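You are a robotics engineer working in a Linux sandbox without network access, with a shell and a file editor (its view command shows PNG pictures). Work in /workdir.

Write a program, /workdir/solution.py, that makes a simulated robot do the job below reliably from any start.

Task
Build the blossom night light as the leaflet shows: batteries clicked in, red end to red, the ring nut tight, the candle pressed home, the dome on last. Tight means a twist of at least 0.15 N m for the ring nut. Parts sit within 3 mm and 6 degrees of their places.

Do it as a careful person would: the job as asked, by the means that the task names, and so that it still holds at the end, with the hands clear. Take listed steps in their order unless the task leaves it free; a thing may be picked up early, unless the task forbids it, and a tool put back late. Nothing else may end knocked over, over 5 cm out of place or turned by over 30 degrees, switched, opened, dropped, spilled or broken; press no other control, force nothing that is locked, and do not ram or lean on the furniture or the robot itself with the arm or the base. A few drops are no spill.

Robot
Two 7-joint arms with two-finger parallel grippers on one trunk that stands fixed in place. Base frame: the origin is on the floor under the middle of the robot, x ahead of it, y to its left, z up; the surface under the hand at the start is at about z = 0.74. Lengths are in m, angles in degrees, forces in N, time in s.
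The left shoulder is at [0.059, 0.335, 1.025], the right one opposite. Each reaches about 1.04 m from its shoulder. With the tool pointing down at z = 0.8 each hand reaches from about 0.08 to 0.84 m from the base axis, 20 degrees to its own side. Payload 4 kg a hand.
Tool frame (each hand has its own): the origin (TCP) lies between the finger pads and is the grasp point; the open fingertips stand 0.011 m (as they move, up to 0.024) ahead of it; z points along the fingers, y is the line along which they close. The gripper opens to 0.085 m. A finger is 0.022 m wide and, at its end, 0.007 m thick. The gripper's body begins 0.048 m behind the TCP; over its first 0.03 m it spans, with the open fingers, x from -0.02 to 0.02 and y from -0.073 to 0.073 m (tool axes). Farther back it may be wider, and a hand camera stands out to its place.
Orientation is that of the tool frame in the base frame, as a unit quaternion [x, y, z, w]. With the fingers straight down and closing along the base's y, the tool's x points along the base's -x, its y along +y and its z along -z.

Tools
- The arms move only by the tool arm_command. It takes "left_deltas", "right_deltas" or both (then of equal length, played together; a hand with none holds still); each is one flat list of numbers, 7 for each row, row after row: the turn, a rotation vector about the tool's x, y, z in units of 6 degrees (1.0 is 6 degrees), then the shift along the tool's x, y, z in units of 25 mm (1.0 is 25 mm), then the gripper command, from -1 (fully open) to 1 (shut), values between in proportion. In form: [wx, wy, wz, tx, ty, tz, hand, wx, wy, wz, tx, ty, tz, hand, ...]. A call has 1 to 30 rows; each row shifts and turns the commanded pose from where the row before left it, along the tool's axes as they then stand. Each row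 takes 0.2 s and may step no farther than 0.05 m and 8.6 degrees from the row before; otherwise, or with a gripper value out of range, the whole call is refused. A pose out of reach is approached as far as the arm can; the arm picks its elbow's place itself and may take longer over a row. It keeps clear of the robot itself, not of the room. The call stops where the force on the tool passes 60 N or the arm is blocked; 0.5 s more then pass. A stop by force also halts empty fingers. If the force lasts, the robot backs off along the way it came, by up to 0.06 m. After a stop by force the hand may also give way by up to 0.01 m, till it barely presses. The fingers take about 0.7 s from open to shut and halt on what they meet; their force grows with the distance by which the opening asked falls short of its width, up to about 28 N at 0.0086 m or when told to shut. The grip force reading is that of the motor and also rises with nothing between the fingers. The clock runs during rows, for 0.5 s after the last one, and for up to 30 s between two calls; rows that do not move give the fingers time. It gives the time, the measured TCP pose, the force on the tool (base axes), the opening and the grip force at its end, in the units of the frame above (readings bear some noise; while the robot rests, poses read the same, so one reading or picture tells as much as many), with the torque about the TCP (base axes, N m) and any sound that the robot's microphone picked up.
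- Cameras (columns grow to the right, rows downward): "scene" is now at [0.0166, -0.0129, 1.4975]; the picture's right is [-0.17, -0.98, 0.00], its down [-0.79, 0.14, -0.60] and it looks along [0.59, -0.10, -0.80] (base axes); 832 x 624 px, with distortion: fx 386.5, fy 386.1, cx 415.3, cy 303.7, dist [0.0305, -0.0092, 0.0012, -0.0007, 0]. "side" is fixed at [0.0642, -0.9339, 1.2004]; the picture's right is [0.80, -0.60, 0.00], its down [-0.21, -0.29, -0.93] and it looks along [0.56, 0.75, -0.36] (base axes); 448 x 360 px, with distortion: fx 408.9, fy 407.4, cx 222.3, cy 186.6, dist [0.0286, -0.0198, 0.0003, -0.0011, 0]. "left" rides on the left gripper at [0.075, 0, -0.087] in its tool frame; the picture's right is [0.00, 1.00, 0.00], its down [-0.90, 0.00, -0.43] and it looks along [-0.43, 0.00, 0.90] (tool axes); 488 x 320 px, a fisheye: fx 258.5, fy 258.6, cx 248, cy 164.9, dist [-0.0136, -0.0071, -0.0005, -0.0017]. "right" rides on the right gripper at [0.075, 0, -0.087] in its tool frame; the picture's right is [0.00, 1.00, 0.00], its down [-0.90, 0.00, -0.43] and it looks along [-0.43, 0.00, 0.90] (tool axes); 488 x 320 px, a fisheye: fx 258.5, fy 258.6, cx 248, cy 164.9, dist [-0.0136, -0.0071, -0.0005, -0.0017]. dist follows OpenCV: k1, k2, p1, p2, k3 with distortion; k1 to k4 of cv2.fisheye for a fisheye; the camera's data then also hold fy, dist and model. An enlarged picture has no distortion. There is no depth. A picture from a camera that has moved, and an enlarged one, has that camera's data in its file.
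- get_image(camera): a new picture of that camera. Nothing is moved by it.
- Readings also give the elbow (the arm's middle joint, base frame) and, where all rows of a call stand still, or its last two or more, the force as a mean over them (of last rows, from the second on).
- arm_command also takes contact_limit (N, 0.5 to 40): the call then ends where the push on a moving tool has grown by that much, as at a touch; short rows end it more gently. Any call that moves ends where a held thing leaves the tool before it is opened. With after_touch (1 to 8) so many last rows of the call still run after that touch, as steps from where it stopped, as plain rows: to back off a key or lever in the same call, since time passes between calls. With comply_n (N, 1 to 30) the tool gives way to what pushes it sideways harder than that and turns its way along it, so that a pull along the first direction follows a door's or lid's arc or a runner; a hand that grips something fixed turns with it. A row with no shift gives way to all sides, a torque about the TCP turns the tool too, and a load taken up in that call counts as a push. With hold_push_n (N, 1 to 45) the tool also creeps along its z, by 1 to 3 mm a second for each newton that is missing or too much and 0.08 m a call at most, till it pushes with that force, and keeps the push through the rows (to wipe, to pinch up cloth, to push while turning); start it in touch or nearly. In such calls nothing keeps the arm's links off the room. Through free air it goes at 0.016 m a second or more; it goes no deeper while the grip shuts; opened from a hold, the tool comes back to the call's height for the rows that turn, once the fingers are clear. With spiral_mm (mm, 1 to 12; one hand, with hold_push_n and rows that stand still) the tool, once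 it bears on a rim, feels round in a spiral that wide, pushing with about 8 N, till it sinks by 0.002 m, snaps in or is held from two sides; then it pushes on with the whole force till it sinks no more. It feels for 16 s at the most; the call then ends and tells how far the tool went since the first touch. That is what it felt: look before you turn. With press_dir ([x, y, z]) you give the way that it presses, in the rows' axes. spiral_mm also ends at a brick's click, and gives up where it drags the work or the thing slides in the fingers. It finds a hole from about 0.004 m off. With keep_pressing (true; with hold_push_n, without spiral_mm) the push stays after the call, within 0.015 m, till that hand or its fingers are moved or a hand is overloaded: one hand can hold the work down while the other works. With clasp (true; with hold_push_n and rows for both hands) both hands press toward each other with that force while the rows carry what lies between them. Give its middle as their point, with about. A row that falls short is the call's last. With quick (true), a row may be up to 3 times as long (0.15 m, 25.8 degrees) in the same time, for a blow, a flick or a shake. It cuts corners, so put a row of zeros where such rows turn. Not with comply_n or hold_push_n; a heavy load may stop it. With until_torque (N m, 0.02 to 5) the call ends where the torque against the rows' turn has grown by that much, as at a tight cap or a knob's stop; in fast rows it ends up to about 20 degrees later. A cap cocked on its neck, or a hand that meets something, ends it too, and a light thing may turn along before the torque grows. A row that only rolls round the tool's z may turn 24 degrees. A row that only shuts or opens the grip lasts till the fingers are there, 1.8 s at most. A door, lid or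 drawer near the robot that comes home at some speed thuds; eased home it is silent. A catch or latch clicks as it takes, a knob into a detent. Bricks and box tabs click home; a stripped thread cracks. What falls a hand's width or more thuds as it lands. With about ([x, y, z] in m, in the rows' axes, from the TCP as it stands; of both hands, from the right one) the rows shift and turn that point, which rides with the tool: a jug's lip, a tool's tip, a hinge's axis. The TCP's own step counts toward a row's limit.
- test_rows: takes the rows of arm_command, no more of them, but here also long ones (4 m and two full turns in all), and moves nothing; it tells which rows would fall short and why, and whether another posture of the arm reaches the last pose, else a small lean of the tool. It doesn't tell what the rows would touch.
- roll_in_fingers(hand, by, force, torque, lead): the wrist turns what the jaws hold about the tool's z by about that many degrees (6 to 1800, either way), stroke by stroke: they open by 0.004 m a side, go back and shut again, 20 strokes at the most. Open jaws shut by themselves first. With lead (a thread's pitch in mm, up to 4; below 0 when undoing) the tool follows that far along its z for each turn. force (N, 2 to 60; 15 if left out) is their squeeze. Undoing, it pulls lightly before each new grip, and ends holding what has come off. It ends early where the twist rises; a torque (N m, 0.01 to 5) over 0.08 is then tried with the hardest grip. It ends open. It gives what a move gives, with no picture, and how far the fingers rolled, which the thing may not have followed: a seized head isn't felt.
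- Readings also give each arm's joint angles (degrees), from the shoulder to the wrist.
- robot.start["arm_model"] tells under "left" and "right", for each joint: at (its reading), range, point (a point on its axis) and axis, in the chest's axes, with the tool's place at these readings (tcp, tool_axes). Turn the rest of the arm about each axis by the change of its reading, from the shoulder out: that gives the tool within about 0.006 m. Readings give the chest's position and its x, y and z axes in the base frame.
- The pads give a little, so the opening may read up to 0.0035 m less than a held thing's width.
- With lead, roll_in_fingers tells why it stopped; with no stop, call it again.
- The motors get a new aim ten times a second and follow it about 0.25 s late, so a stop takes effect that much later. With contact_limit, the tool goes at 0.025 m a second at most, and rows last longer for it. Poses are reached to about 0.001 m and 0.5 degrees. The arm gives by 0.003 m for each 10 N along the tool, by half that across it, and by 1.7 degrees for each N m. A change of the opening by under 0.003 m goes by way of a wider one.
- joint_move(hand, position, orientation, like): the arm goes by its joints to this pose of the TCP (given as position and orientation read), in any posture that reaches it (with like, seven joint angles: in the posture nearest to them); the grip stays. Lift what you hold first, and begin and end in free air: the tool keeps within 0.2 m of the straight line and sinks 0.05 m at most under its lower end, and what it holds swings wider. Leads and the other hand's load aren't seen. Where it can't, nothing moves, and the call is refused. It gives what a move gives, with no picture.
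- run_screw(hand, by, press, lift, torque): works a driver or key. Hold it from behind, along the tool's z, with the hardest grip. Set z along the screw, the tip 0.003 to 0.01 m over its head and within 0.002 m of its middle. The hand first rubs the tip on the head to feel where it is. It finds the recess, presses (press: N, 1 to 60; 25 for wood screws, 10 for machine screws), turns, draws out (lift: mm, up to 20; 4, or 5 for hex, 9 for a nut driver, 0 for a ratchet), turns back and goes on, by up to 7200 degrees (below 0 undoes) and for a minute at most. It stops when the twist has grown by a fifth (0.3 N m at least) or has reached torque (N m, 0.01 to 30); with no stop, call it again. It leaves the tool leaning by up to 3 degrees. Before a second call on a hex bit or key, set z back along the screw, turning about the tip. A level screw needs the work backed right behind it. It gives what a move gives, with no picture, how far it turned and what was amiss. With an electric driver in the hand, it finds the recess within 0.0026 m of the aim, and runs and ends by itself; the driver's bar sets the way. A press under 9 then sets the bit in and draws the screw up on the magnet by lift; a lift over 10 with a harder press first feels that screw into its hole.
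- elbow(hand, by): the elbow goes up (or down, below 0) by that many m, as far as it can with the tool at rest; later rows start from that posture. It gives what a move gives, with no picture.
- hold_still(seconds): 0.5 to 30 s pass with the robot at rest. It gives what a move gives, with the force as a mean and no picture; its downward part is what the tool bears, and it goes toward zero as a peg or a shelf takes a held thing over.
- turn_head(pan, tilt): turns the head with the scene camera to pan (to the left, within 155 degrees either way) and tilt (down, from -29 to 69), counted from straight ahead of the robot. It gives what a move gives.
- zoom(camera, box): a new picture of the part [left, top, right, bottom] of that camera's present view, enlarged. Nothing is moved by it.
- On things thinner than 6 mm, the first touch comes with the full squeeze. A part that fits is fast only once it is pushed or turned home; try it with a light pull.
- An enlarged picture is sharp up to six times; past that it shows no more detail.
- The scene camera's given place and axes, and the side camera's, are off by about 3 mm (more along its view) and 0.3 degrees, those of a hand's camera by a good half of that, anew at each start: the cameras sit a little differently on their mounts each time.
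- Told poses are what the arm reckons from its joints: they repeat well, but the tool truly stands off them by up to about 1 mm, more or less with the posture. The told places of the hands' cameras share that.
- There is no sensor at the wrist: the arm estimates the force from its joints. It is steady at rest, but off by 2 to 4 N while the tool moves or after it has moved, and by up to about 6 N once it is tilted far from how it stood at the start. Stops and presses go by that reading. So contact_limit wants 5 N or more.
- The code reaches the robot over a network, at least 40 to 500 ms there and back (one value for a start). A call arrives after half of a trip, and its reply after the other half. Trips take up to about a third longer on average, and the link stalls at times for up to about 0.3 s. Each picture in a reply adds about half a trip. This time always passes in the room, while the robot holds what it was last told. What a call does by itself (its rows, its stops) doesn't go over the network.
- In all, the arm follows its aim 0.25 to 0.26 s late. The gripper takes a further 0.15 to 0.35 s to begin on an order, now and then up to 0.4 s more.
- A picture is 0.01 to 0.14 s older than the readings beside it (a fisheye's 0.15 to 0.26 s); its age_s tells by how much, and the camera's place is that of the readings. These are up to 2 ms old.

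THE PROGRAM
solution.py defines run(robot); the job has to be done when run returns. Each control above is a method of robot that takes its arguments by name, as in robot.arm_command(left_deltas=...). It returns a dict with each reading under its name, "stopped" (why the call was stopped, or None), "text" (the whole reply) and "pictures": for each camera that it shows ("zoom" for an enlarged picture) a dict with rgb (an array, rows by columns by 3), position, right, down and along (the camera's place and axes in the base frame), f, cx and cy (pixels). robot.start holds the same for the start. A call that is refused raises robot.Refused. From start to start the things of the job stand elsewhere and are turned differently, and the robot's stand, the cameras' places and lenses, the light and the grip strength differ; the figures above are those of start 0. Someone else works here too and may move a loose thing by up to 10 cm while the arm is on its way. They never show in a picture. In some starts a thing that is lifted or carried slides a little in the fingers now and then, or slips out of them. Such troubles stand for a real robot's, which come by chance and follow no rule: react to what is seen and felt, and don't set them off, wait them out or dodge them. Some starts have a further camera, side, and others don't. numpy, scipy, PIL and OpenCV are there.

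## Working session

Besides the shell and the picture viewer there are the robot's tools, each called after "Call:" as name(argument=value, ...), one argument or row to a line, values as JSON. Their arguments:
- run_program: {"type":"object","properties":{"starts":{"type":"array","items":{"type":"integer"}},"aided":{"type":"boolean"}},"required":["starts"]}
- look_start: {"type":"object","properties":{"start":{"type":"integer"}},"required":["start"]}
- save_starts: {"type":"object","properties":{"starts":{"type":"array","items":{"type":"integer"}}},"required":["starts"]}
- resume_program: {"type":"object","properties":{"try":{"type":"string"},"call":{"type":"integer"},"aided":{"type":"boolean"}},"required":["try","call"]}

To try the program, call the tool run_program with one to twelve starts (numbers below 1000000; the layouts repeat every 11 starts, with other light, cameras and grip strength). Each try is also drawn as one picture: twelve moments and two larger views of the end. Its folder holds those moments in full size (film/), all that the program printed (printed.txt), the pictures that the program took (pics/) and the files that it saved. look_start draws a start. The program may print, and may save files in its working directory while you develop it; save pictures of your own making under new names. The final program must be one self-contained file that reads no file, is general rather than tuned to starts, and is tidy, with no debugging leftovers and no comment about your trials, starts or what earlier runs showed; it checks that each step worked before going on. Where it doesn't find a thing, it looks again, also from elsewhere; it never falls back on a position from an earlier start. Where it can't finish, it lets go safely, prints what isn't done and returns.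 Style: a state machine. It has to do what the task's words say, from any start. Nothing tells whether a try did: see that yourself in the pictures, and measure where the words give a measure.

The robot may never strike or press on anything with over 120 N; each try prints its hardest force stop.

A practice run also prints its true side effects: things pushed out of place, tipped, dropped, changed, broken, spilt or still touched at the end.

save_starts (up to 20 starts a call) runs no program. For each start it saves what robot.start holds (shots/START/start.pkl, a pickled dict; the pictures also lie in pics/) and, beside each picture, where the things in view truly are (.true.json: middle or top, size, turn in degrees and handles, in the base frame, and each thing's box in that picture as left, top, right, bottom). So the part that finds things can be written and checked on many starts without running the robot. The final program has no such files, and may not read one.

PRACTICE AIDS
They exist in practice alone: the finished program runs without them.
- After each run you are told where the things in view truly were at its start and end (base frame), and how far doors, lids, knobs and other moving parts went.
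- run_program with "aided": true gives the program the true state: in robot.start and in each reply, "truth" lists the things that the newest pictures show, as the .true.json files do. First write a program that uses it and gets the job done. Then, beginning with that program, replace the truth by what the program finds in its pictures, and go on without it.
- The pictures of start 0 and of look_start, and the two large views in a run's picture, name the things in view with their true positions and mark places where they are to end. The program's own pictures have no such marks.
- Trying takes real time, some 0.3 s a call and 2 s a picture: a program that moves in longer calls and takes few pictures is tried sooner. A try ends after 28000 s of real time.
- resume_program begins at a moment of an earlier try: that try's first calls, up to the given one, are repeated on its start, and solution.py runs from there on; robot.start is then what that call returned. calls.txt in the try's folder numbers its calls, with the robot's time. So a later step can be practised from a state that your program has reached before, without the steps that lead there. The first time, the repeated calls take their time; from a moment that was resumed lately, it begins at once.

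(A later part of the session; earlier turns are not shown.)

Call:
run_program(
  starts=[22,23,24,25,26,27,28,29,30,31,32],
  aided=true,
)

```text
start 22: the program ran to its end; ended at 815 s after 529 calls; force stops 0; side effects: none; picture: runs/019_start22/film.png
truly, at the start (base frame, m): lamp base middle [0.643, -0.197, 0.772], turned -91.0 degrees; deck middle [0.467, -0.4, 0.751], turned 83.0 degrees; leaf pick middle [0.363, 0.161, 0.762], turned -103.0 degrees; blossom pick middle [0.628, 0.257, 0.766], turned 108.0 degrees; leaf pick middle [0.776, 0.053, 0.762], turned -121.0 degrees; blossom pick middle [0.717, 0.017, 0.751], turned -122.0 degrees; leaf pick middle [0.466, -0.228, 0.762], turned 78.0 degrees; blossom pick middle [0.476, -0.149, 0.766], turned -148.0 degrees; leaf pick middle [0.664, 0.086, 0.77], turned -91.0 degrees; blossom pick middle [0.48, 0.257, 0.766], turned 114.0 degrees; dome middle [0.655, -0.491, 0.817], turned -95.0 degrees; battery middle [0.45, -0.065, 0.747], turned -19.0 degrees; battery middle [0.388, 0.077, 0.747], turned -126.0 degrees; ring nut middle [0.729, 0.112, 0.745], turned 120.0 degrees; electric candle middle [0.517, 0.121, 0.791], turned 89.0 degrees; cell rest middle [0.516, 0.031, 0.75], turned -91.0 degrees
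truly, at the end (base frame, m): lamp base middle [0.645, -0.2, 0.772], turned -105.0 degrees; deck middle [0.646, -0.201, 0.781], turned -105.0 degrees; leaf pick middle [0.632, -0.253, 0.792], turned -145.0 degrees; blossom pick middle [0.62, -0.158, 0.796], turned 8.0 degrees; leaf pick middle [0.699, -0.215, 0.792], turned -8.0 degrees; blossom pick middle [0.65, -0.167, 0.791], turned 53.0 degrees; leaf pick middle [0.659, -0.149, 0.792], turned 60.0 degrees; blossom pick middle [0.672, -0.245, 0.796], turned -157.0 degrees; leaf pick middle [0.593, -0.187, 0.792], turned -91.0 degrees; blossom pick middle [0.602, -0.226, 0.796], turned 94.0 degrees; dome middle [0.655, -0.491, 0.817], turned -95.0 degrees; battery middle [0.655, -0.166, 0.761], turned 76.0 degrees; battery middle [0.636, -0.235, 0.761], turned -106.0 degrees; ring nut middle [0.645, -0.2, 0.797], turned 3.0 degrees; electric candle middle [0.646, -0.2, 0.835], turned 59.0 degrees; teal t-shirt middle [0.693, -0.721, 0.772], its own corners (two of the hem, then the upper outer ends) [[0.614, -0.725, 0.741], [0.686, -0.717, 0.741], [0.742, -0.819, 0.741], [0.638, -0.644, 0.741]], the middle of its top edge [0.777, -0.743, 0.745], 20% lying open
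While setting the ring nut on the post: the nut left the fingers
While planting the blossoms: the yellow pick does not find its hole
While planting the blossoms: the yellow left the fingers
While planting the blossoms: no hand can get at the part
While planting the blossoms: no hand can get at the part
While planting the blossoms: no hand can get at the part
Not done: planting the blossoms, checking the picks, setting the dome on.
robot time 815 calls 529 pics 200

start 23: the program ran to its end; ended at 547 s after 369 calls; force stops 0; side effects: none; picture: runs/019_start23/film.png
truly, at the start (base frame, m): lamp base middle [0.582, -0.044, 0.772], turned -88.0 degrees; deck middle [0.47, -0.293, 0.751], turned 163.0 degrees; leaf pick middle [0.773, 0.285, 0.762], turned 170.0 degrees; blossom pick middle [0.616, 0.1, 0.774], turned 43.0 degrees; leaf pick middle [0.719, 0.045, 0.762], turned -7.0 degrees; blossom pick middle [0.438, 0.367, 0.766], turned 118.0 degrees; leaf pick middle [0.723, -0.134, 0.762], turned 28.0 degrees; blossom pick middle [0.827, 0.226, 0.766], turned 166.0 degrees; leaf pick middle [0.684, 0.227, 0.77], turned -90.0 degrees; blossom pick middle [0.627, 0.4, 0.766], turned 102.0 degrees; dome middle [0.694, -0.363, 0.817], turned -84.0 degrees; battery middle [0.406, 0.07, 0.747], turned -144.0 degrees; battery middle [0.379, 0.283, 0.747], turned -5.0 degrees; ring nut middle [0.515, 0.173, 0.751], turned -29.0 degrees; electric candle middle [0.515, 0.285, 0.791], turned 90.0 degrees; cell rest middle [0.515, 0.195, 0.75], turned -90.0 degrees
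truly, at the end (base frame, m): lamp base middle [0.578, -0.037, 0.772], turned -107.0 degrees; deck middle [0.578, -0.037, 0.781], turned -107.0 degrees; leaf pick middle [0.631, -0.053, 0.792], turned 122.0 degrees; blossom pick middle [0.602, -0.082, 0.796], turned 53.0 degrees; leaf pick middle [0.527, -0.022, 0.792], turned -37.0 degrees; blossom pick middle [0.533, -0.061, 0.796], turned 134.0 degrees; leaf pick middle [0.594, 0.015, 0.792], turned 48.0 degrees; blossom pick middle [0.554, 0.007, 0.796], turned 89.0 degrees; leaf pick middle [0.563, -0.089, 0.792], turned -82.0 degrees; blossom pick middle [0.623, -0.014, 0.796], turned -163.0 degrees; dome middle [0.578, -0.036, 0.847], turned -54.0 degrees; battery middle [0.588, -0.003, 0.761], turned -107.0 degrees; battery middle [0.567, -0.072, 0.761], turned -107.0 degrees; ring nut middle [0.578, -0.037, 0.797], turned -90.0 degrees; electric candle middle [0.578, -0.037, 0.835], turned 79.0 degrees; teal t-shirt middle [0.693, -0.571, 0.772], its own corners (two of the hem, then the upper outer ends) [[0.614, -0.575, 0.741], [0.686, -0.567, 0.741], [0.742, -0.669, 0.741], [0.638, -0.494, 0.741]], the middle of its top edge [0.777, -0.593, 0.745], 20% lying open
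The night light is built.
robot time 547 calls 369 pics 142

start 24: the program ran to its end; ended at 558 s after 371 calls; force stops 0; side effects: none; picture: runs/019_start24/film.png
truly, at the start (base frame, m): lamp base middle [0.575, -0.2, 0.772], turned -90.0 degrees; deck middle [0.54, -0.413, 0.751], turned -85.0 degrees; leaf pick middle [0.814, 0.156, 0.762], turned 165.0 degrees; blossom pick middle [0.597, 0.237, 0.766], turned -19.0 degrees; leaf pick middle [0.718, -0.047, 0.762], turned -176.0 degrees; blossom pick middle [0.473, 0.249, 0.766], turned -137.0 degrees; leaf pick middle [0.421, -0.1, 0.762], turned 155.0 degrees; blossom pick middle [0.326, -0.117, 0.766], turned 74.0 degrees; leaf pick middle [0.736, 0.241, 0.762], turned -8.0 degrees; blossom pick middle [0.564, 0.039, 0.753], turned -167.0 degrees; dome middle [0.72, -0.508, 0.817], turned -80.0 degrees; battery middle [0.42, 0.111, 0.747], turned -24.0 degrees; battery middle [0.425, -0.213, 0.747], turned 38.0 degrees; ring nut middle [0.406, 0.065, 0.745], turned -174.0 degrees; electric candle middle [0.515, 0.135, 0.791], turned 90.0 degrees; cell rest middle [0.515, 0.045, 0.75], turned -90.0 degrees
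truly, at the end (base frame, m): lamp base middle [0.575, -0.205, 0.772], turned -99.0 degrees; deck middle [0.575, -0.205, 0.781], turned -98.0 degrees; leaf pick middle [0.628, -0.213, 0.792], turned -174.0 degrees; blossom pick middle [0.605, -0.246, 0.796], turned 157.0 degrees; leaf pick middle [0.521, -0.197, 0.792], turned -157.0 degrees; blossom pick middle [0.535, -0.235, 0.796], turned -147.0 degrees; leaf pick middle [0.582, -0.152, 0.792], turned 140.0 degrees; blossom pick middle [0.545, -0.165, 0.796], turned 14.0 degrees; leaf pick middle [0.567, -0.258, 0.792], turned -56.0 degrees; blossom pick middle [0.615, -0.175, 0.796], turned 161.0 degrees; dome middle [0.576, -0.206, 0.847], turned -35.0 degrees; battery middle [0.581, -0.169, 0.761], turned 81.0 degrees; battery middle [0.569, -0.24, 0.761], turned -99.0 degrees; ring nut middle [0.575, -0.205, 0.797], turned 134.0 degrees; electric candle middle [0.575, -0.205, 0.835], turned 60.0 degrees; teal t-shirt middle [0.693, -0.72, 0.772], its own corners (two of the hem, then the upper outer ends) [[0.614, -0.725, 0.741], [0.686, -0.716, 0.741], [0.743, -0.819, 0.741], [0.639, -0.644, 0.741]], the middle of its top edge [0.777, -0.743, 0.745], 20% lying open
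The night light is built.
robot time 558 calls 371 pics 142

start 25: the program ran to its end; ended at 275 s after 146 calls; force stops 0; side effects: none; picture: runs/019_start25/film.png
truly, at the start (base frame, m): lamp base middle [0.644, -0.201, 0.772], turned -86.0 degrees; deck middle [0.524, -0.431, 0.751], turned 63.0 degrees; leaf pick middle [0.748, 0.24, 0.762], turned 59.0 degrees; blossom pick middle [0.677, 0.215, 0.766], turned 166.0 degrees; leaf pick middle [0.83, 0.06, 0.762], turned -18.0 degrees; blossom pick middle [0.403, 0.129, 0.766], turned -173.0 degrees; leaf pick middle [0.496, -0.142, 0.762], turned -4.0 degrees; blossom pick middle [0.717, -0.344, 0.766], turned -33.0 degrees; leaf pick middle [0.424, -0.1, 0.762], turned 97.0 degrees; blossom pick middle [0.437, -0.215, 0.766], turned -79.0 degrees; dome middle [0.745, -0.475, 0.817], turned -90.0 degrees; battery middle [0.783, -0.005, 0.747], turned -163.0 degrees; battery middle [0.625, 0.243, 0.747], turned 3.0 degrees; ring nut middle [0.559, 0.207, 0.745], turned -130.0 degrees; electric candle middle [0.565, 0.135, 0.791], turned 90.0 degrees; cell rest middle [0.565, 0.045, 0.75], turned -90.0 degrees
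truly, at the end (base frame, m): lamp base middle [0.644, -0.201, 0.772], turned -85.0 degrees; deck middle [0.591, -0.306, 0.772], turned -60.0 degrees; leaf pick middle [0.748, 0.24, 0.762], turned 59.0 degrees; blossom pick middle [0.677, 0.215, 0.766], turned 166.0 degrees; leaf pick middle [0.83, 0.06, 0.762], turned -18.0 degrees; blossom pick middle [0.403, 0.129, 0.766], turned -173.0 degrees; leaf pick middle [0.496, -0.142, 0.762], turned -4.0 degrees; blossom pick middle [0.717, -0.344, 0.766], turned -33.0 degrees; leaf pick middle [0.424, -0.1, 0.762], turned 97.0 degrees; blossom pick middle [0.437, -0.215, 0.766], turned -79.0 degrees; dome middle [0.745, -0.475, 0.817], turned -90.0 degrees; battery middle [0.641, -0.165, 0.761], turned -85.0 degrees; battery middle [0.648, -0.237, 0.761], turned -85.0 degrees; ring nut middle [0.559, 0.207, 0.745], turned -130.0 degrees; electric candle middle [0.565, 0.135, 0.791], turned 90.0 degrees; teal t-shirt middle [0.743, -0.72, 0.772], its own corners (two of the hem, then the upper outer ends) [[0.664, -0.725, 0.741], [0.736, -0.716, 0.741], [0.793, -0.819, 0.741], [0.689, -0.644, 0.741]], the middle of its top edge [0.827, -0.743, 0.745], 20% lying open
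While setting the deck on the base: the deck left the fingers
While setting the deck on the base: the deck is not where it was
While setting the deck on the base: the deck is not where it was
While setting the deck on the base: the deck is not where it was
While setting the deck on the base: the deck is not where it was
Not done: setting the deck on the base, setting the ring nut on the post, tightening the ring nut, pressing the candle home, planting the leaves, planting the blossoms, checking the picks, setting the dome on.
robot time 275 calls 146 pics 71

start 26: the program ran to its end; ended at 661 s after 437 calls; force stops 0; side effects: none; picture: runs/019_start26/film.png
truly, at the start (base frame, m): lamp base middle [0.575, -0.2, 0.772], turned -90.0 degrees; deck middle [0.449, -0.403, 0.751], turned -171.0 degrees; leaf pick middle [0.779, 0.202, 0.762], turned 18.0 degrees; blossom pick middle [0.755, 0.121, 0.766], turned 43.0 degrees; leaf pick middle [0.616, 0.013, 0.77], turned -90.0 degrees; blossom pick middle [0.595, 0.229, 0.766], turned -61.0 degrees; leaf pick middle [0.437, -0.126, 0.762], turned 162.0 degrees; blossom pick middle [0.719, -0.157, 0.766], turned -148.0 degrees; leaf pick middle [0.702, -0.259, 0.762], turned 81.0 degrees; blossom pick middle [0.416, 0.169, 0.766], turned 49.0 degrees; dome middle [0.682, -0.454, 0.817], turned -98.0 degrees; battery middle [0.409, 0.026, 0.747], turned 14.0 degrees; battery middle [0.847, 0.042, 0.747], turned 108.0 degrees; ring nut middle [0.375, -0.184, 0.745], turned 156.0 degrees; electric candle middle [0.536, 0.14, 0.791], turned 88.0 degrees; cell rest middle [0.533, 0.05, 0.75], turned -92.0 degrees
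truly, at the end (base frame, m): lamp base middle [0.576, -0.203, 0.772], turned -108.0 degrees; deck middle [0.577, -0.203, 0.781], turned -108.0 degrees; leaf pick middle [0.525, -0.186, 0.792], turned -21.0 degrees; blossom pick middle [0.554, -0.158, 0.796], turned 12.0 degrees; leaf pick middle [0.628, -0.22, 0.792], turned -166.0 degrees; blossom pick middle [0.532, -0.226, 0.796], turned -111.0 degrees; leaf pick middle [0.593, -0.152, 0.792], turned 138.0 degrees; blossom pick middle [0.599, -0.248, 0.796], turned -89.0 degrees; leaf pick middle [0.56, -0.255, 0.792], turned 93.0 degrees; blossom pick middle [0.622, -0.18, 0.796], turned -62.0 degrees; dome middle [0.577, -0.203, 0.847], turned -124.0 degrees; battery middle [0.565, -0.237, 0.761], turned -108.0 degrees; battery middle [0.587, -0.169, 0.762], turned 69.0 degrees; ring nut middle [0.576, -0.203, 0.797], turned 94.0 degrees; electric candle middle [0.577, -0.202, 0.836], turned 74.0 degrees; teal t-shirt middle [0.693, -0.721, 0.772], its own corners (two of the hem, then the upper outer ends) [[0.614, -0.725, 0.741], [0.686, -0.717, 0.741], [0.742, -0.819, 0.741], [0.638, -0.644, 0.741]], the middle of its top edge [0.777, -0.743, 0.745], 20% lying open
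While setting the dome on: the dome does not go down
While setting the dome on: the dome does not go down
The night light is built.
robot time 661 calls 437 pics 173

start 27: the program ran to its end; ended at 935 s after 567 calls; force stops 0; side effects: none; picture: runs/019_start27/film.png
truly, at the start (base frame, m): lamp base middle [0.581, -0.102, 0.772], turned -90.0 degrees; deck middle [0.472, -0.342, 0.751], turned 54.0 degrees; leaf pick middle [0.734, 0.158, 0.762], turned 48.0 degrees; blossom pick middle [0.554, 0.334, 0.766], turned 5.0 degrees; leaf pick middle [0.416, 0.073, 0.762], turned 28.0 degrees; blossom pick middle [0.783, 0.219, 0.766], turned 90.0 degrees; leaf pick middle [0.737, 0.008, 0.762], turned 94.0 degrees; blossom pick middle [0.727, -0.119, 0.766], turned -126.0 degrees; leaf pick middle [0.366, 0.337, 0.762], turned -16.0 degrees; blossom pick middle [0.639, 0.268, 0.751], turned 79.0 degrees; dome middle [0.692, -0.41, 0.817], turned -97.0 degrees; battery middle [0.842, 0.296, 0.747], turned -56.0 degrees; battery middle [0.414, 0.262, 0.747], turned -40.0 degrees; ring nut middle [0.423, 0.185, 0.745], turned -161.0 degrees; electric candle middle [0.515, 0.235, 0.791], turned 90.0 degrees; cell rest middle [0.515, 0.145, 0.75], turned -90.0 degrees
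truly, at the end (base frame, m): lamp base middle [0.586, -0.105, 0.772], turned -111.0 degrees; deck middle [0.586, -0.104, 0.781], turned -111.0 degrees; leaf pick middle [0.567, -0.155, 0.792], turned 38.0 degrees; blossom pick middle [0.608, -0.15, 0.796], turned 145.0 degrees; leaf pick middle [0.606, -0.054, 0.792], turned -17.0 degrees; blossom pick middle [0.541, -0.125, 0.796], turned -40.0 degrees; leaf pick middle [0.637, -0.123, 0.792], turned 84.0 degrees; blossom pick middle [0.566, -0.058, 0.796], turned -96.0 degrees; leaf pick middle [0.536, -0.086, 0.792], turned -3.0 degrees; blossom pick middle [0.633, -0.083, 0.796], turned -130.0 degrees; dome middle [0.587, -0.104, 0.847], turned -72.0 degrees; battery middle [0.598, -0.071, 0.761], turned -110.0 degrees; battery middle [0.573, -0.138, 0.762], turned -111.0 degrees; ring nut middle [0.586, -0.105, 0.797], turned 137.0 degrees; electric candle middle [0.585, -0.104, 0.835], turned 75.0 degrees; teal t-shirt middle [0.693, -0.621, 0.772], its own corners (two of the hem, then the upper outer ends) [[0.614, -0.625, 0.741], [0.686, -0.617, 0.741], [0.742, -0.719, 0.741], [0.638, -0.544, 0.741]], the middle of its top edge [0.777, -0.643, 0.745], 20% lying open
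While setting the deck on the base: the deck left the fingers
While planting the blossoms: the fingers did not close on the yellow
While setting the dome on: the dome does not go down
The night light is built.
robot time 935 calls 567 pics 185

start 28: the program ran to its end; ended at 713 s after 437 calls; force stops 0; side effects: none; picture: runs/019_start28/film.png
truly, at the start (base frame, m): lamp base middle [0.617, -0.096, 0.772], turned -91.0 degrees; deck middle [0.537, -0.389, 0.751], turned -72.0 degrees; leaf pick middle [0.638, 0.211, 0.762], turned -135.0 degrees; blossom pick middle [0.767, 0.294, 0.766], turned 146.0 degrees; leaf pick middle [0.481, -0.057, 0.762], turned 13.0 degrees; blossom pick middle [0.751, -0.018, 0.766], turned -31.0 degrees; leaf pick middle [0.777, 0.163, 0.762], turned -85.0 degrees; blossom pick middle [0.843, 0.17, 0.766], turned 39.0 degrees; leaf pick middle [0.695, -0.231, 0.762], turned -49.0 degrees; blossom pick middle [0.423, 0.117, 0.766], turned 147.0 degrees; dome middle [0.737, -0.364, 0.817], turned -87.0 degrees; battery middle [0.54, 0.037, 0.753], turned 64.0 degrees; battery middle [0.584, 0.327, 0.747], turned 105.0 degrees; ring nut middle [0.475, 0.297, 0.745], turned 153.0 degrees; electric candle middle [0.559, 0.226, 0.791], turned 90.0 degrees; cell rest middle [0.559, 0.136, 0.75], turned -90.0 degrees
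truly, at the end (base frame, m): lamp base middle [0.622, -0.093, 0.772], turned -104.0 degrees; deck middle [0.623, -0.093, 0.781], turned -106.0 degrees; leaf pick middle [0.571, -0.078, 0.792], turned -163.0 degrees; blossom pick middle [0.44, 0.016, 0.766], turned 123.0 degrees; leaf pick middle [0.638, -0.041, 0.792], turned 31.0 degrees; blossom pick middle [0.578, -0.117, 0.796], turned -51.0 degrees; leaf pick middle [0.675, -0.108, 0.792], turned -115.0 degrees; blossom pick middle [0.599, -0.049, 0.796], turned -49.0 degrees; leaf pick middle [0.608, -0.145, 0.792], turned -35.0 degrees; blossom pick middle [0.667, -0.069, 0.796], turned 177.0 degrees; dome middle [0.737, -0.364, 0.817], turned -87.0 degrees; battery middle [0.613, -0.128, 0.761], turned -103.0 degrees; battery middle [0.631, -0.058, 0.762], turned -104.0 degrees; ring nut middle [0.622, -0.093, 0.797], turned 126.0 degrees; electric candle middle [0.622, -0.093, 0.835], turned 46.0 degrees; teal t-shirt middle [0.743, -0.62, 0.772], its own corners (two of the hem, then the upper outer ends) [[0.664, -0.625, 0.741], [0.736, -0.616, 0.741], [0.793, -0.719, 0.741], [0.688, -0.544, 0.741]], the middle of its top edge [0.827, -0.643, 0.745], 20% lying open
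While planting the blossoms: the fingers did not close on the pink
While planting the blossoms: the pink left the fingers
While planting the blossoms: no hand can get at the part
While planting the blossoms: no hand can get at the part
While planting the blossoms: no hand can get at the part
Not done: planting the blossoms, checking the picks, setting the dome on.
robot time 713 calls 437 pics 173

start 29: the program ran to its end; ended at 905 s after 530 calls; force stops 0; side effects: none; picture: runs/019_start29/film.png
truly, at the start (base frame, m): lamp base middle [0.576, -0.187, 0.772], turned -93.0 degrees; deck middle [0.487, -0.429, 0.751], turned 4.0 degrees; leaf pick middle [0.502, 0.204, 0.762], turned 139.0 degrees; blossom pick middle [0.716, -0.055, 0.766], turned -57.0 degrees; leaf pick middle [0.596, 0.261, 0.762], turned 29.0 degrees; blossom pick middle [0.727, -0.212, 0.766], turned -127.0 degrees; leaf pick middle [0.732, -0.346, 0.762], turned 82.0 degrees; blossom pick middle [0.421, 0.017, 0.766], turned -142.0 degrees; leaf pick middle [0.337, 0.148, 0.762], turned -162.0 degrees; blossom pick middle [0.678, 0.194, 0.766], turned 118.0 degrees; dome middle [0.693, -0.513, 0.817], turned -89.0 degrees; battery middle [0.852, 0.066, 0.747], turned -22.0 degrees; battery middle [0.794, 0.085, 0.747], turned -153.0 degrees; ring nut middle [0.403, -0.293, 0.745], turned -176.0 degrees; electric candle middle [0.515, 0.135, 0.791], turned 90.0 degrees; cell rest middle [0.515, 0.045, 0.75], turned -90.0 degrees
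truly, at the end (base frame, m): lamp base middle [0.578, -0.175, 0.772], turned -100.0 degrees; deck middle [0.579, -0.175, 0.781], turned -98.0 degrees; leaf pick middle [0.525, -0.168, 0.792], turned 179.0 degrees; blossom pick middle [0.61, -0.215, 0.796], turned -180.0 degrees; leaf pick middle [0.632, -0.183, 0.792], turned -114.0 degrees; blossom pick middle [0.539, -0.206, 0.796], turned -46.0 degrees; leaf pick middle [0.571, -0.229, 0.792], turned 102.0 degrees; blossom pick middle [0.548, -0.135, 0.796], turned -136.0 degrees; leaf pick middle [0.586, -0.121, 0.792], turned 159.0 degrees; blossom pick middle [0.227, 0.024, 0.751], turned 96.0 degrees; dome middle [0.693, -0.513, 0.817], turned -89.0 degrees; battery middle [0.572, -0.211, 0.761], turned -101.0 degrees; battery middle [0.584, -0.14, 0.762], turned -99.0 degrees; ring nut middle [0.578, -0.175, 0.797], turned 166.0 degrees; electric candle middle [0.578, -0.176, 0.835], turned 75.0 degrees; teal t-shirt middle [0.693, -0.72, 0.772], its own corners (two of the hem, then the upper outer ends) [[0.614, -0.725, 0.741], [0.686, -0.716, 0.741], [0.743, -0.819, 0.741], [0.639, -0.644, 0.741]], the middle of its top edge [0.777, -0.743, 0.745], 20% lying open
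While clicking in the batteries: the battery left the fingers
While setting the deck on the base: the deck left the fingers
While planting the blossoms: the fingers did not close on the yellow
While planting the blossoms: the rack is not where it was
While planting the blossoms: the rack is not where it was
While planting the blossoms: the yellow left the fingers
While planting the blossoms: the yellow left the fingers
Not done: planting the blossoms, checking the picks, setting the dome on.
robot time 905 calls 530 pics 204

start 30: the program ran to its end; ended at 984 s after 514 calls; force stops 0; side effects: none; picture: runs/019_start30/film.png
truly, at the start (base frame, m): lamp base middle [0.625, -0.1, 0.772], turned -90.0 degrees; deck middle [0.507, -0.337, 0.751], turned -159.0 degrees; leaf pick middle [0.665, 0.359, 0.762], turned 38.0 degrees; blossom pick middle [0.753, 0.243, 0.766], turned -20.0 degrees; leaf pick middle [0.451, -0.093, 0.762], turned 19.0 degrees; blossom pick middle [0.761, -0.038, 0.766], turned 28.0 degrees; leaf pick middle [0.716, -0.23, 0.762], turned -89.0 degrees; blossom pick middle [0.665, 0.051, 0.774], turned -87.0 degrees; leaf pick middle [0.559, 0.322, 0.762], turned -58.0 degrees; blossom pick middle [0.424, 0.191, 0.766], turned -105.0 degrees; dome middle [0.736, -0.376, 0.817], turned -90.0 degrees; battery middle [0.476, 0.299, 0.747], turned 130.0 degrees; battery middle [0.489, 0.086, 0.747], turned -50.0 degrees; ring nut middle [0.816, 0.171, 0.745], turned 171.0 degrees; electric candle middle [0.567, 0.221, 0.791], turned 89.0 degrees; cell rest middle [0.566, 0.131, 0.75], turned -91.0 degrees
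truly, at the end (base frame, m): lamp base middle [0.624, -0.093, 0.772], turned -100.0 degrees; deck middle [0.624, -0.092, 0.781], turned -100.0 degrees; leaf pick middle [0.677, -0.101, 0.792], turned 22.0 degrees; blossom pick middle [0.654, -0.133, 0.796], turned -177.0 degrees; leaf pick middle [0.634, -0.039, 0.792], turned -6.0 degrees; blossom pick middle [0.441, 0.012, 0.766], turned 106.0 degrees; leaf pick middle [0.615, -0.145, 0.792], turned -71.0 degrees; blossom pick middle [0.594, -0.051, 0.796], turned -172.0 degrees; leaf pick middle [0.571, -0.084, 0.792], turned -79.0 degrees; blossom pick middle [0.665, -0.064, 0.796], turned -84.0 degrees; dome middle [0.736, -0.376, 0.817], turned -90.0 degrees; battery middle [0.63, -0.057, 0.761], turned -100.0 degrees; battery middle [0.617, -0.128, 0.761], turned -101.0 degrees; ring nut middle [0.624, -0.093, 0.797], turned 47.0 degrees; electric candle middle [0.624, -0.092, 0.836], turned 73.0 degrees; teal t-shirt middle [0.743, -0.621, 0.772], its own corners (two of the hem, then the upper outer ends) [[0.664, -0.625, 0.741], [0.736, -0.617, 0.741], [0.792, -0.719, 0.741], [0.688, -0.544, 0.741]], the middle of its top edge [0.827, -0.643, 0.745], 20% lying open
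While planting the blossoms: the fingers did not close on the yellow
While planting the blossoms: the fingers did not close on the yellow
While planting the blossoms: no yellow is to be seen
While planting the blossoms: no yellow is to be seen
While planting the blossoms: no yellow is to be seen
Not done: planting the blossoms, checking the picks, setting the dome on.
robot time 984 calls 514 pics 211

start 31: the program ran to its end; ended at 724 s after 467 calls; force stops 0; side effects: none; picture: runs/019_start31/film.png
truly, at the start (base frame, m): lamp base middle [0.695, -0.136, 0.772], turned -3.0 degrees; deck middle [0.45, -0.207, 0.751], turned 81.0 degrees; leaf pick middle [0.828, 0.128, 0.762], turned -76.0 degrees; blossom pick middle [0.923, 0.203, 0.766], turned 140.0 degrees; leaf pick middle [0.693, 0.289, 0.762], turned -115.0 degrees; blossom pick middle [0.594, 0.331, 0.766], turned 103.0 degrees; leaf pick middle [0.433, 0.192, 0.762], turned 150.0 degrees; blossom pick middle [0.44, 0.087, 0.766], turned 96.0 degrees; leaf pick middle [0.785, 0.192, 0.762], turned 116.0 degrees; blossom pick middle [0.461, -0.062, 0.766], turned -83.0 degrees; dome middle [0.65, -0.461, 0.817], turned 0.0 degrees; battery middle [0.578, 0.09, 0.753], turned -163.0 degrees; battery middle [0.607, 0.252, 0.747], turned -116.0 degrees; ring nut middle [0.556, -0.079, 0.745], turned -162.0 degrees; electric candle middle [0.584, 0.184, 0.791], turned 84.0 degrees; cell rest middle [0.575, 0.094, 0.75], turned -96.0 degrees
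truly, at the end (base frame, m): lamp base middle [0.712, -0.127, 0.772], turned -17.0 degrees; deck middle [0.713, -0.126, 0.781], turned -17.0 degrees; leaf pick middle [0.728, -0.075, 0.792], turned -104.0 degrees; blossom pick middle [0.668, -0.149, 0.796], turned 113.0 degrees; leaf pick middle [0.662, -0.11, 0.792], turned -127.0 degrees; blossom pick middle [0.736, -0.171, 0.796], turned 116.0 degrees; leaf pick middle [0.697, -0.178, 0.792], turned 109.0 degrees; blossom pick middle [0.758, -0.103, 0.796], turned -123.0 degrees; leaf pick middle [0.764, -0.142, 0.792], turned 141.0 degrees; blossom pick middle [0.689, -0.081, 0.796], turned -168.0 degrees; dome middle [0.713, -0.126, 0.847], turned -15.0 degrees; battery middle [0.678, -0.116, 0.762], turned -17.0 degrees; battery middle [0.747, -0.137, 0.762], turned -17.0 degrees; ring nut middle [0.712, -0.127, 0.797], turned 153.0 degrees; electric candle middle [0.711, -0.127, 0.836], turned 54.0 degrees; teal t-shirt middle [0.743, -0.671, 0.772], its own corners (two of the hem, then the upper outer ends) [[0.664, -0.675, 0.741], [0.736, -0.667, 0.741], [0.792, -0.769, 0.741], [0.688, -0.594, 0.741]], the middle of its top edge [0.827, -0.693, 0.745], 20% lying open
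While clicking in the batteries: the battery left the fingers
While planting the blossoms: the fingers did not close on the pink
The night light is built.
robot time 724 calls 467 pics 170

start 32: the program ran to its end; ended at 771 s after 447 calls; force stops 0; side effects: none; picture: runs/019_start32/film.png
truly, at the start (base frame, m): lamp base middle [0.593, -0.13, 0.772], turned -88.0 degrees; deck middle [0.451, -0.379, 0.751], turned 154.0 degrees; leaf pick middle [0.668, 0.331, 0.762], turned -4.0 degrees; blossom pick middle [0.522, 0.298, 0.766], turned 83.0 degrees; leaf pick middle [0.713, 0.262, 0.749], turned 118.0 degrees; blossom pick middle [0.731, -0.07, 0.766], turned 11.0 degrees; leaf pick middle [0.668, -0.288, 0.762], turned 67.0 degrees; blossom pick middle [0.603, -0.266, 0.766], turned 86.0 degrees; leaf pick middle [0.426, 0.225, 0.762], turned -155.0 degrees; blossom pick middle [0.607, 0.154, 0.774], turned -91.0 degrees; dome middle [0.766, -0.413, 0.817], turned -93.0 degrees; battery middle [0.763, 0.331, 0.747], turned 136.0 degrees; battery middle [0.883, 0.237, 0.747], turned 35.0 degrees; ring nut middle [0.395, 0.087, 0.745], turned -66.0 degrees; electric candle middle [0.515, 0.235, 0.791], turned 90.0 degrees; cell rest middle [0.515, 0.145, 0.75], turned -90.0 degrees
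truly, at the end (base frame, m): lamp base middle [0.595, -0.127, 0.772], turned -99.0 degrees; deck middle [0.596, -0.126, 0.781], turned -99.0 degrees; leaf pick middle [0.543, -0.118, 0.792], turned -25.0 degrees; blossom pick middle [0.625, -0.167, 0.796], turned -114.0 degrees; leaf pick middle [0.65, -0.134, 0.792], turned -54.0 degrees; blossom pick middle [0.555, -0.156, 0.796], turned 10.0 degrees; leaf pick middle [0.604, -0.073, 0.792], turned 104.0 degrees; blossom pick middle [0.566, -0.086, 0.796], turned 91.0 degrees; leaf pick middle [0.587, -0.18, 0.792], turned 77.0 degrees; blossom pick middle [0.636, -0.097, 0.796], turned -152.0 degrees; dome middle [0.597, -0.126, 0.847], turned -63.0 degrees; battery middle [0.6, -0.091, 0.762], turned -99.0 degrees; battery middle [0.59, -0.162, 0.761], turned -98.0 degrees; ring nut middle [0.595, -0.127, 0.797], turned -128.0 degrees; electric candle middle [0.595, -0.125, 0.836], turned 79.0 degrees; teal t-shirt middle [0.693, -0.62, 0.772], its own corners (two of the hem, then the upper outer ends) [[0.614, -0.625, 0.741], [0.686, -0.616, 0.741], [0.743, -0.719, 0.741], [0.638, -0.544, 0.741]], the middle of its top edge [0.777, -0.643, 0.745], 20% lying open
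While setting the deck on the base: the deck left the fingers
While planting the leaves: the leaf left the fingers
The night light is built.
robot time 771 calls 447 pics 169
```

```bash
cd /workdir; for s in 22 25 27 28 29 31 32; do echo "--- $s"; grep -B4 'left the fingers' runs/019_start$s/log.txt | grep -v -e ' pic ' -e '^    fit' -e '^--' | sed -E -e 's/ j7 [^ ]*//' -e 's/  */ /g' -e 's/^load .* (in \[.*)/\1/' | cut -c1-170; done
```

```text
--- 22
in [-0.4 0.9 20.6] [-0.0 -0.0] TRUEin [-0.2 -1.2 20.1]
 #110 183s r5 [392.3 -20.6 811.9] f90 l0 op18.3 F[1 -1 -1] 
!!! Hitch('the nut left the fingers')
 dome [655.2 -490.8 817.5] y0.0 t0.0 h0 ERR [0.2 0.2 0.5] true y-95 t0 s1.00 
 base [647.3 -200.2 772.0] y-118.3 t0.0 h0 ERR [2.3 -0.2 0.0] true y-105 t0 s1.00
=== fit_blossom at 716s call 479
 #480 725s l30 [692.9 -175.9 957.6] f-87 l39 op31.5 F[0 -0 0] 
!!! Hitch('the yellow left the fingers')
--- 25
 #91 179s r5 [525.5 -430.9 820.8] f120 l0 op31.9 F[0 -0 0] 
glance 1s base [645.7 -200.5 772.0] y-84.6 t0.0 h0 ERR [1.7 0.5 0.0] true y-85 t0
 #93 184s r17 [646.2 -199.3 869.6] f-28 l0 op0.0 F[1 -1 -0] stopped in row 17 (right hand): the held thing left the tool; the commanded pose is now the measured one
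!!! Hitch('the deck left the fingers')
--- 27
 #78 139s r5 [472.6 -342.9 821.2] f105 l0 op31.7 F[0 0 -1] 
glance 0s base [582.5 -101.6 772.0] y-89.7 t0.0 h0 ERR [0.5 0.4 0.0] true y-90 t0
 #80 142s r18 [521.9 -233.1 871.5] f76 l0 op0.0 F[-1 -0 1] stopped in row 9 (right hand): the held thing left the tool; the commanded pose is now the measured one
!!! Hitch('the deck left the fingers')
--- 28
in [1.8 -0.0 39.8] [-5.4 -0.8] TRUEin [2.3 1.0 39.2]
 #344 531s l5 [766.4 291.3 850.6] f-120 l8 op40.6 F[0 0 -2] 
 #345 534s l18 [638.9 32.1 919.0] f-161 l5 op0.0 F[-1 -2 -1] stopped in row 14 (left hand): the held thing left the tool; the commanded pose is now the measured one
!!! Hitch('the pink left the fingers')
--- 29
in [0.0 0.5 26.7] [43.6 -0.1] TRUEin [-4.8 0.2 30.9]
 #58 104s l5 [845.2 81.4 812.1] f113 l40 op0.0 F[-1 -0 0] 
!!! Hitch('the battery left the fingers')
in [0.2 0.7 24.6] [-0.1 0.0] TRUEin [-1.0 0.5 24.6]
 #110 197s r5 [488.4 -429.2 821.1] f60 l0 op0.0 F[0 -0 -1] stopped in row 5 (right hand): the held thing left the tool; the commanded pose is now the measured one
!!! Hitch('the deck left the fingers')
 #508 859s l10 [353.4 27.8 950.1] f51 l31 op38.9 F[-1 -1 -0] 
sight yellow [355.7 31.1 917.0] y51.3 t0.2 h-97 ERR [4.7 -1.9 1.0] true y-159 t13 [29.0 0.0] TRUEin [-15.2 -5.1 30.6]
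 #510 862s l17 [408.2 -4.1 951.1] f-31 l22 op0.0 F[-1 -0 1] heard: thud
!!! Hitch('the yellow left the fingers')
in [-14.4 0.5 28.5] [35.3 0.0] TRUEin [-13.7 1.2 28.3]
 #527 895s r5 [322.3 105.2 813.7] f130 l32 op40.9 F[-2 0 -1] 
 #528 898s r22 [390.9 47.4 925.4] f132 l18 op0.0 F[3 -1 -2] heard: thud
!!! Hitch('the yellow left the fingers')
--- 31
in [1.1 -0.4 23.0] [-56.7 0.2] TRUEin [0.6 0.1 23.2]
 #78 135s r5 [390.3 7.4 815.2] f3 l12 op14.4 F[-1 -2 -2] 
 #79 136s r17 [390.3 7.3 851.6] f3 l12 op0.0 F[-2 -1 0] stopped in row 4 (right hand): the held thing left the tool; the commanded pose is now the measured one
!!! Hitch('the battery left the fingers')
--- 32
in [-0.1 -0.3 25.0] [-0.1 -0.1] TRUEin [-0.0 0.2 25.0]
 #90 168s r5 [450.7 -379.2 821.6] f45 l0 op0.0 F[-1 -1 -3] 
!!! Hitch('the deck left the fingers')
in [0.6 -0.0 31.9] [-1.0 0.2] TRUEin [0.3 -0.6 30.9]
 #262 432s r5 [426.0 225.9 839.3] f120 l0 op29.7 F[0 -1 -2] 
 #263 434s r24 [446.3 182.4 953.8] f117 l1 op0.0 F[3 -2 -2] heard: thud
!!! Hitch('the leaf left the fingers')
```

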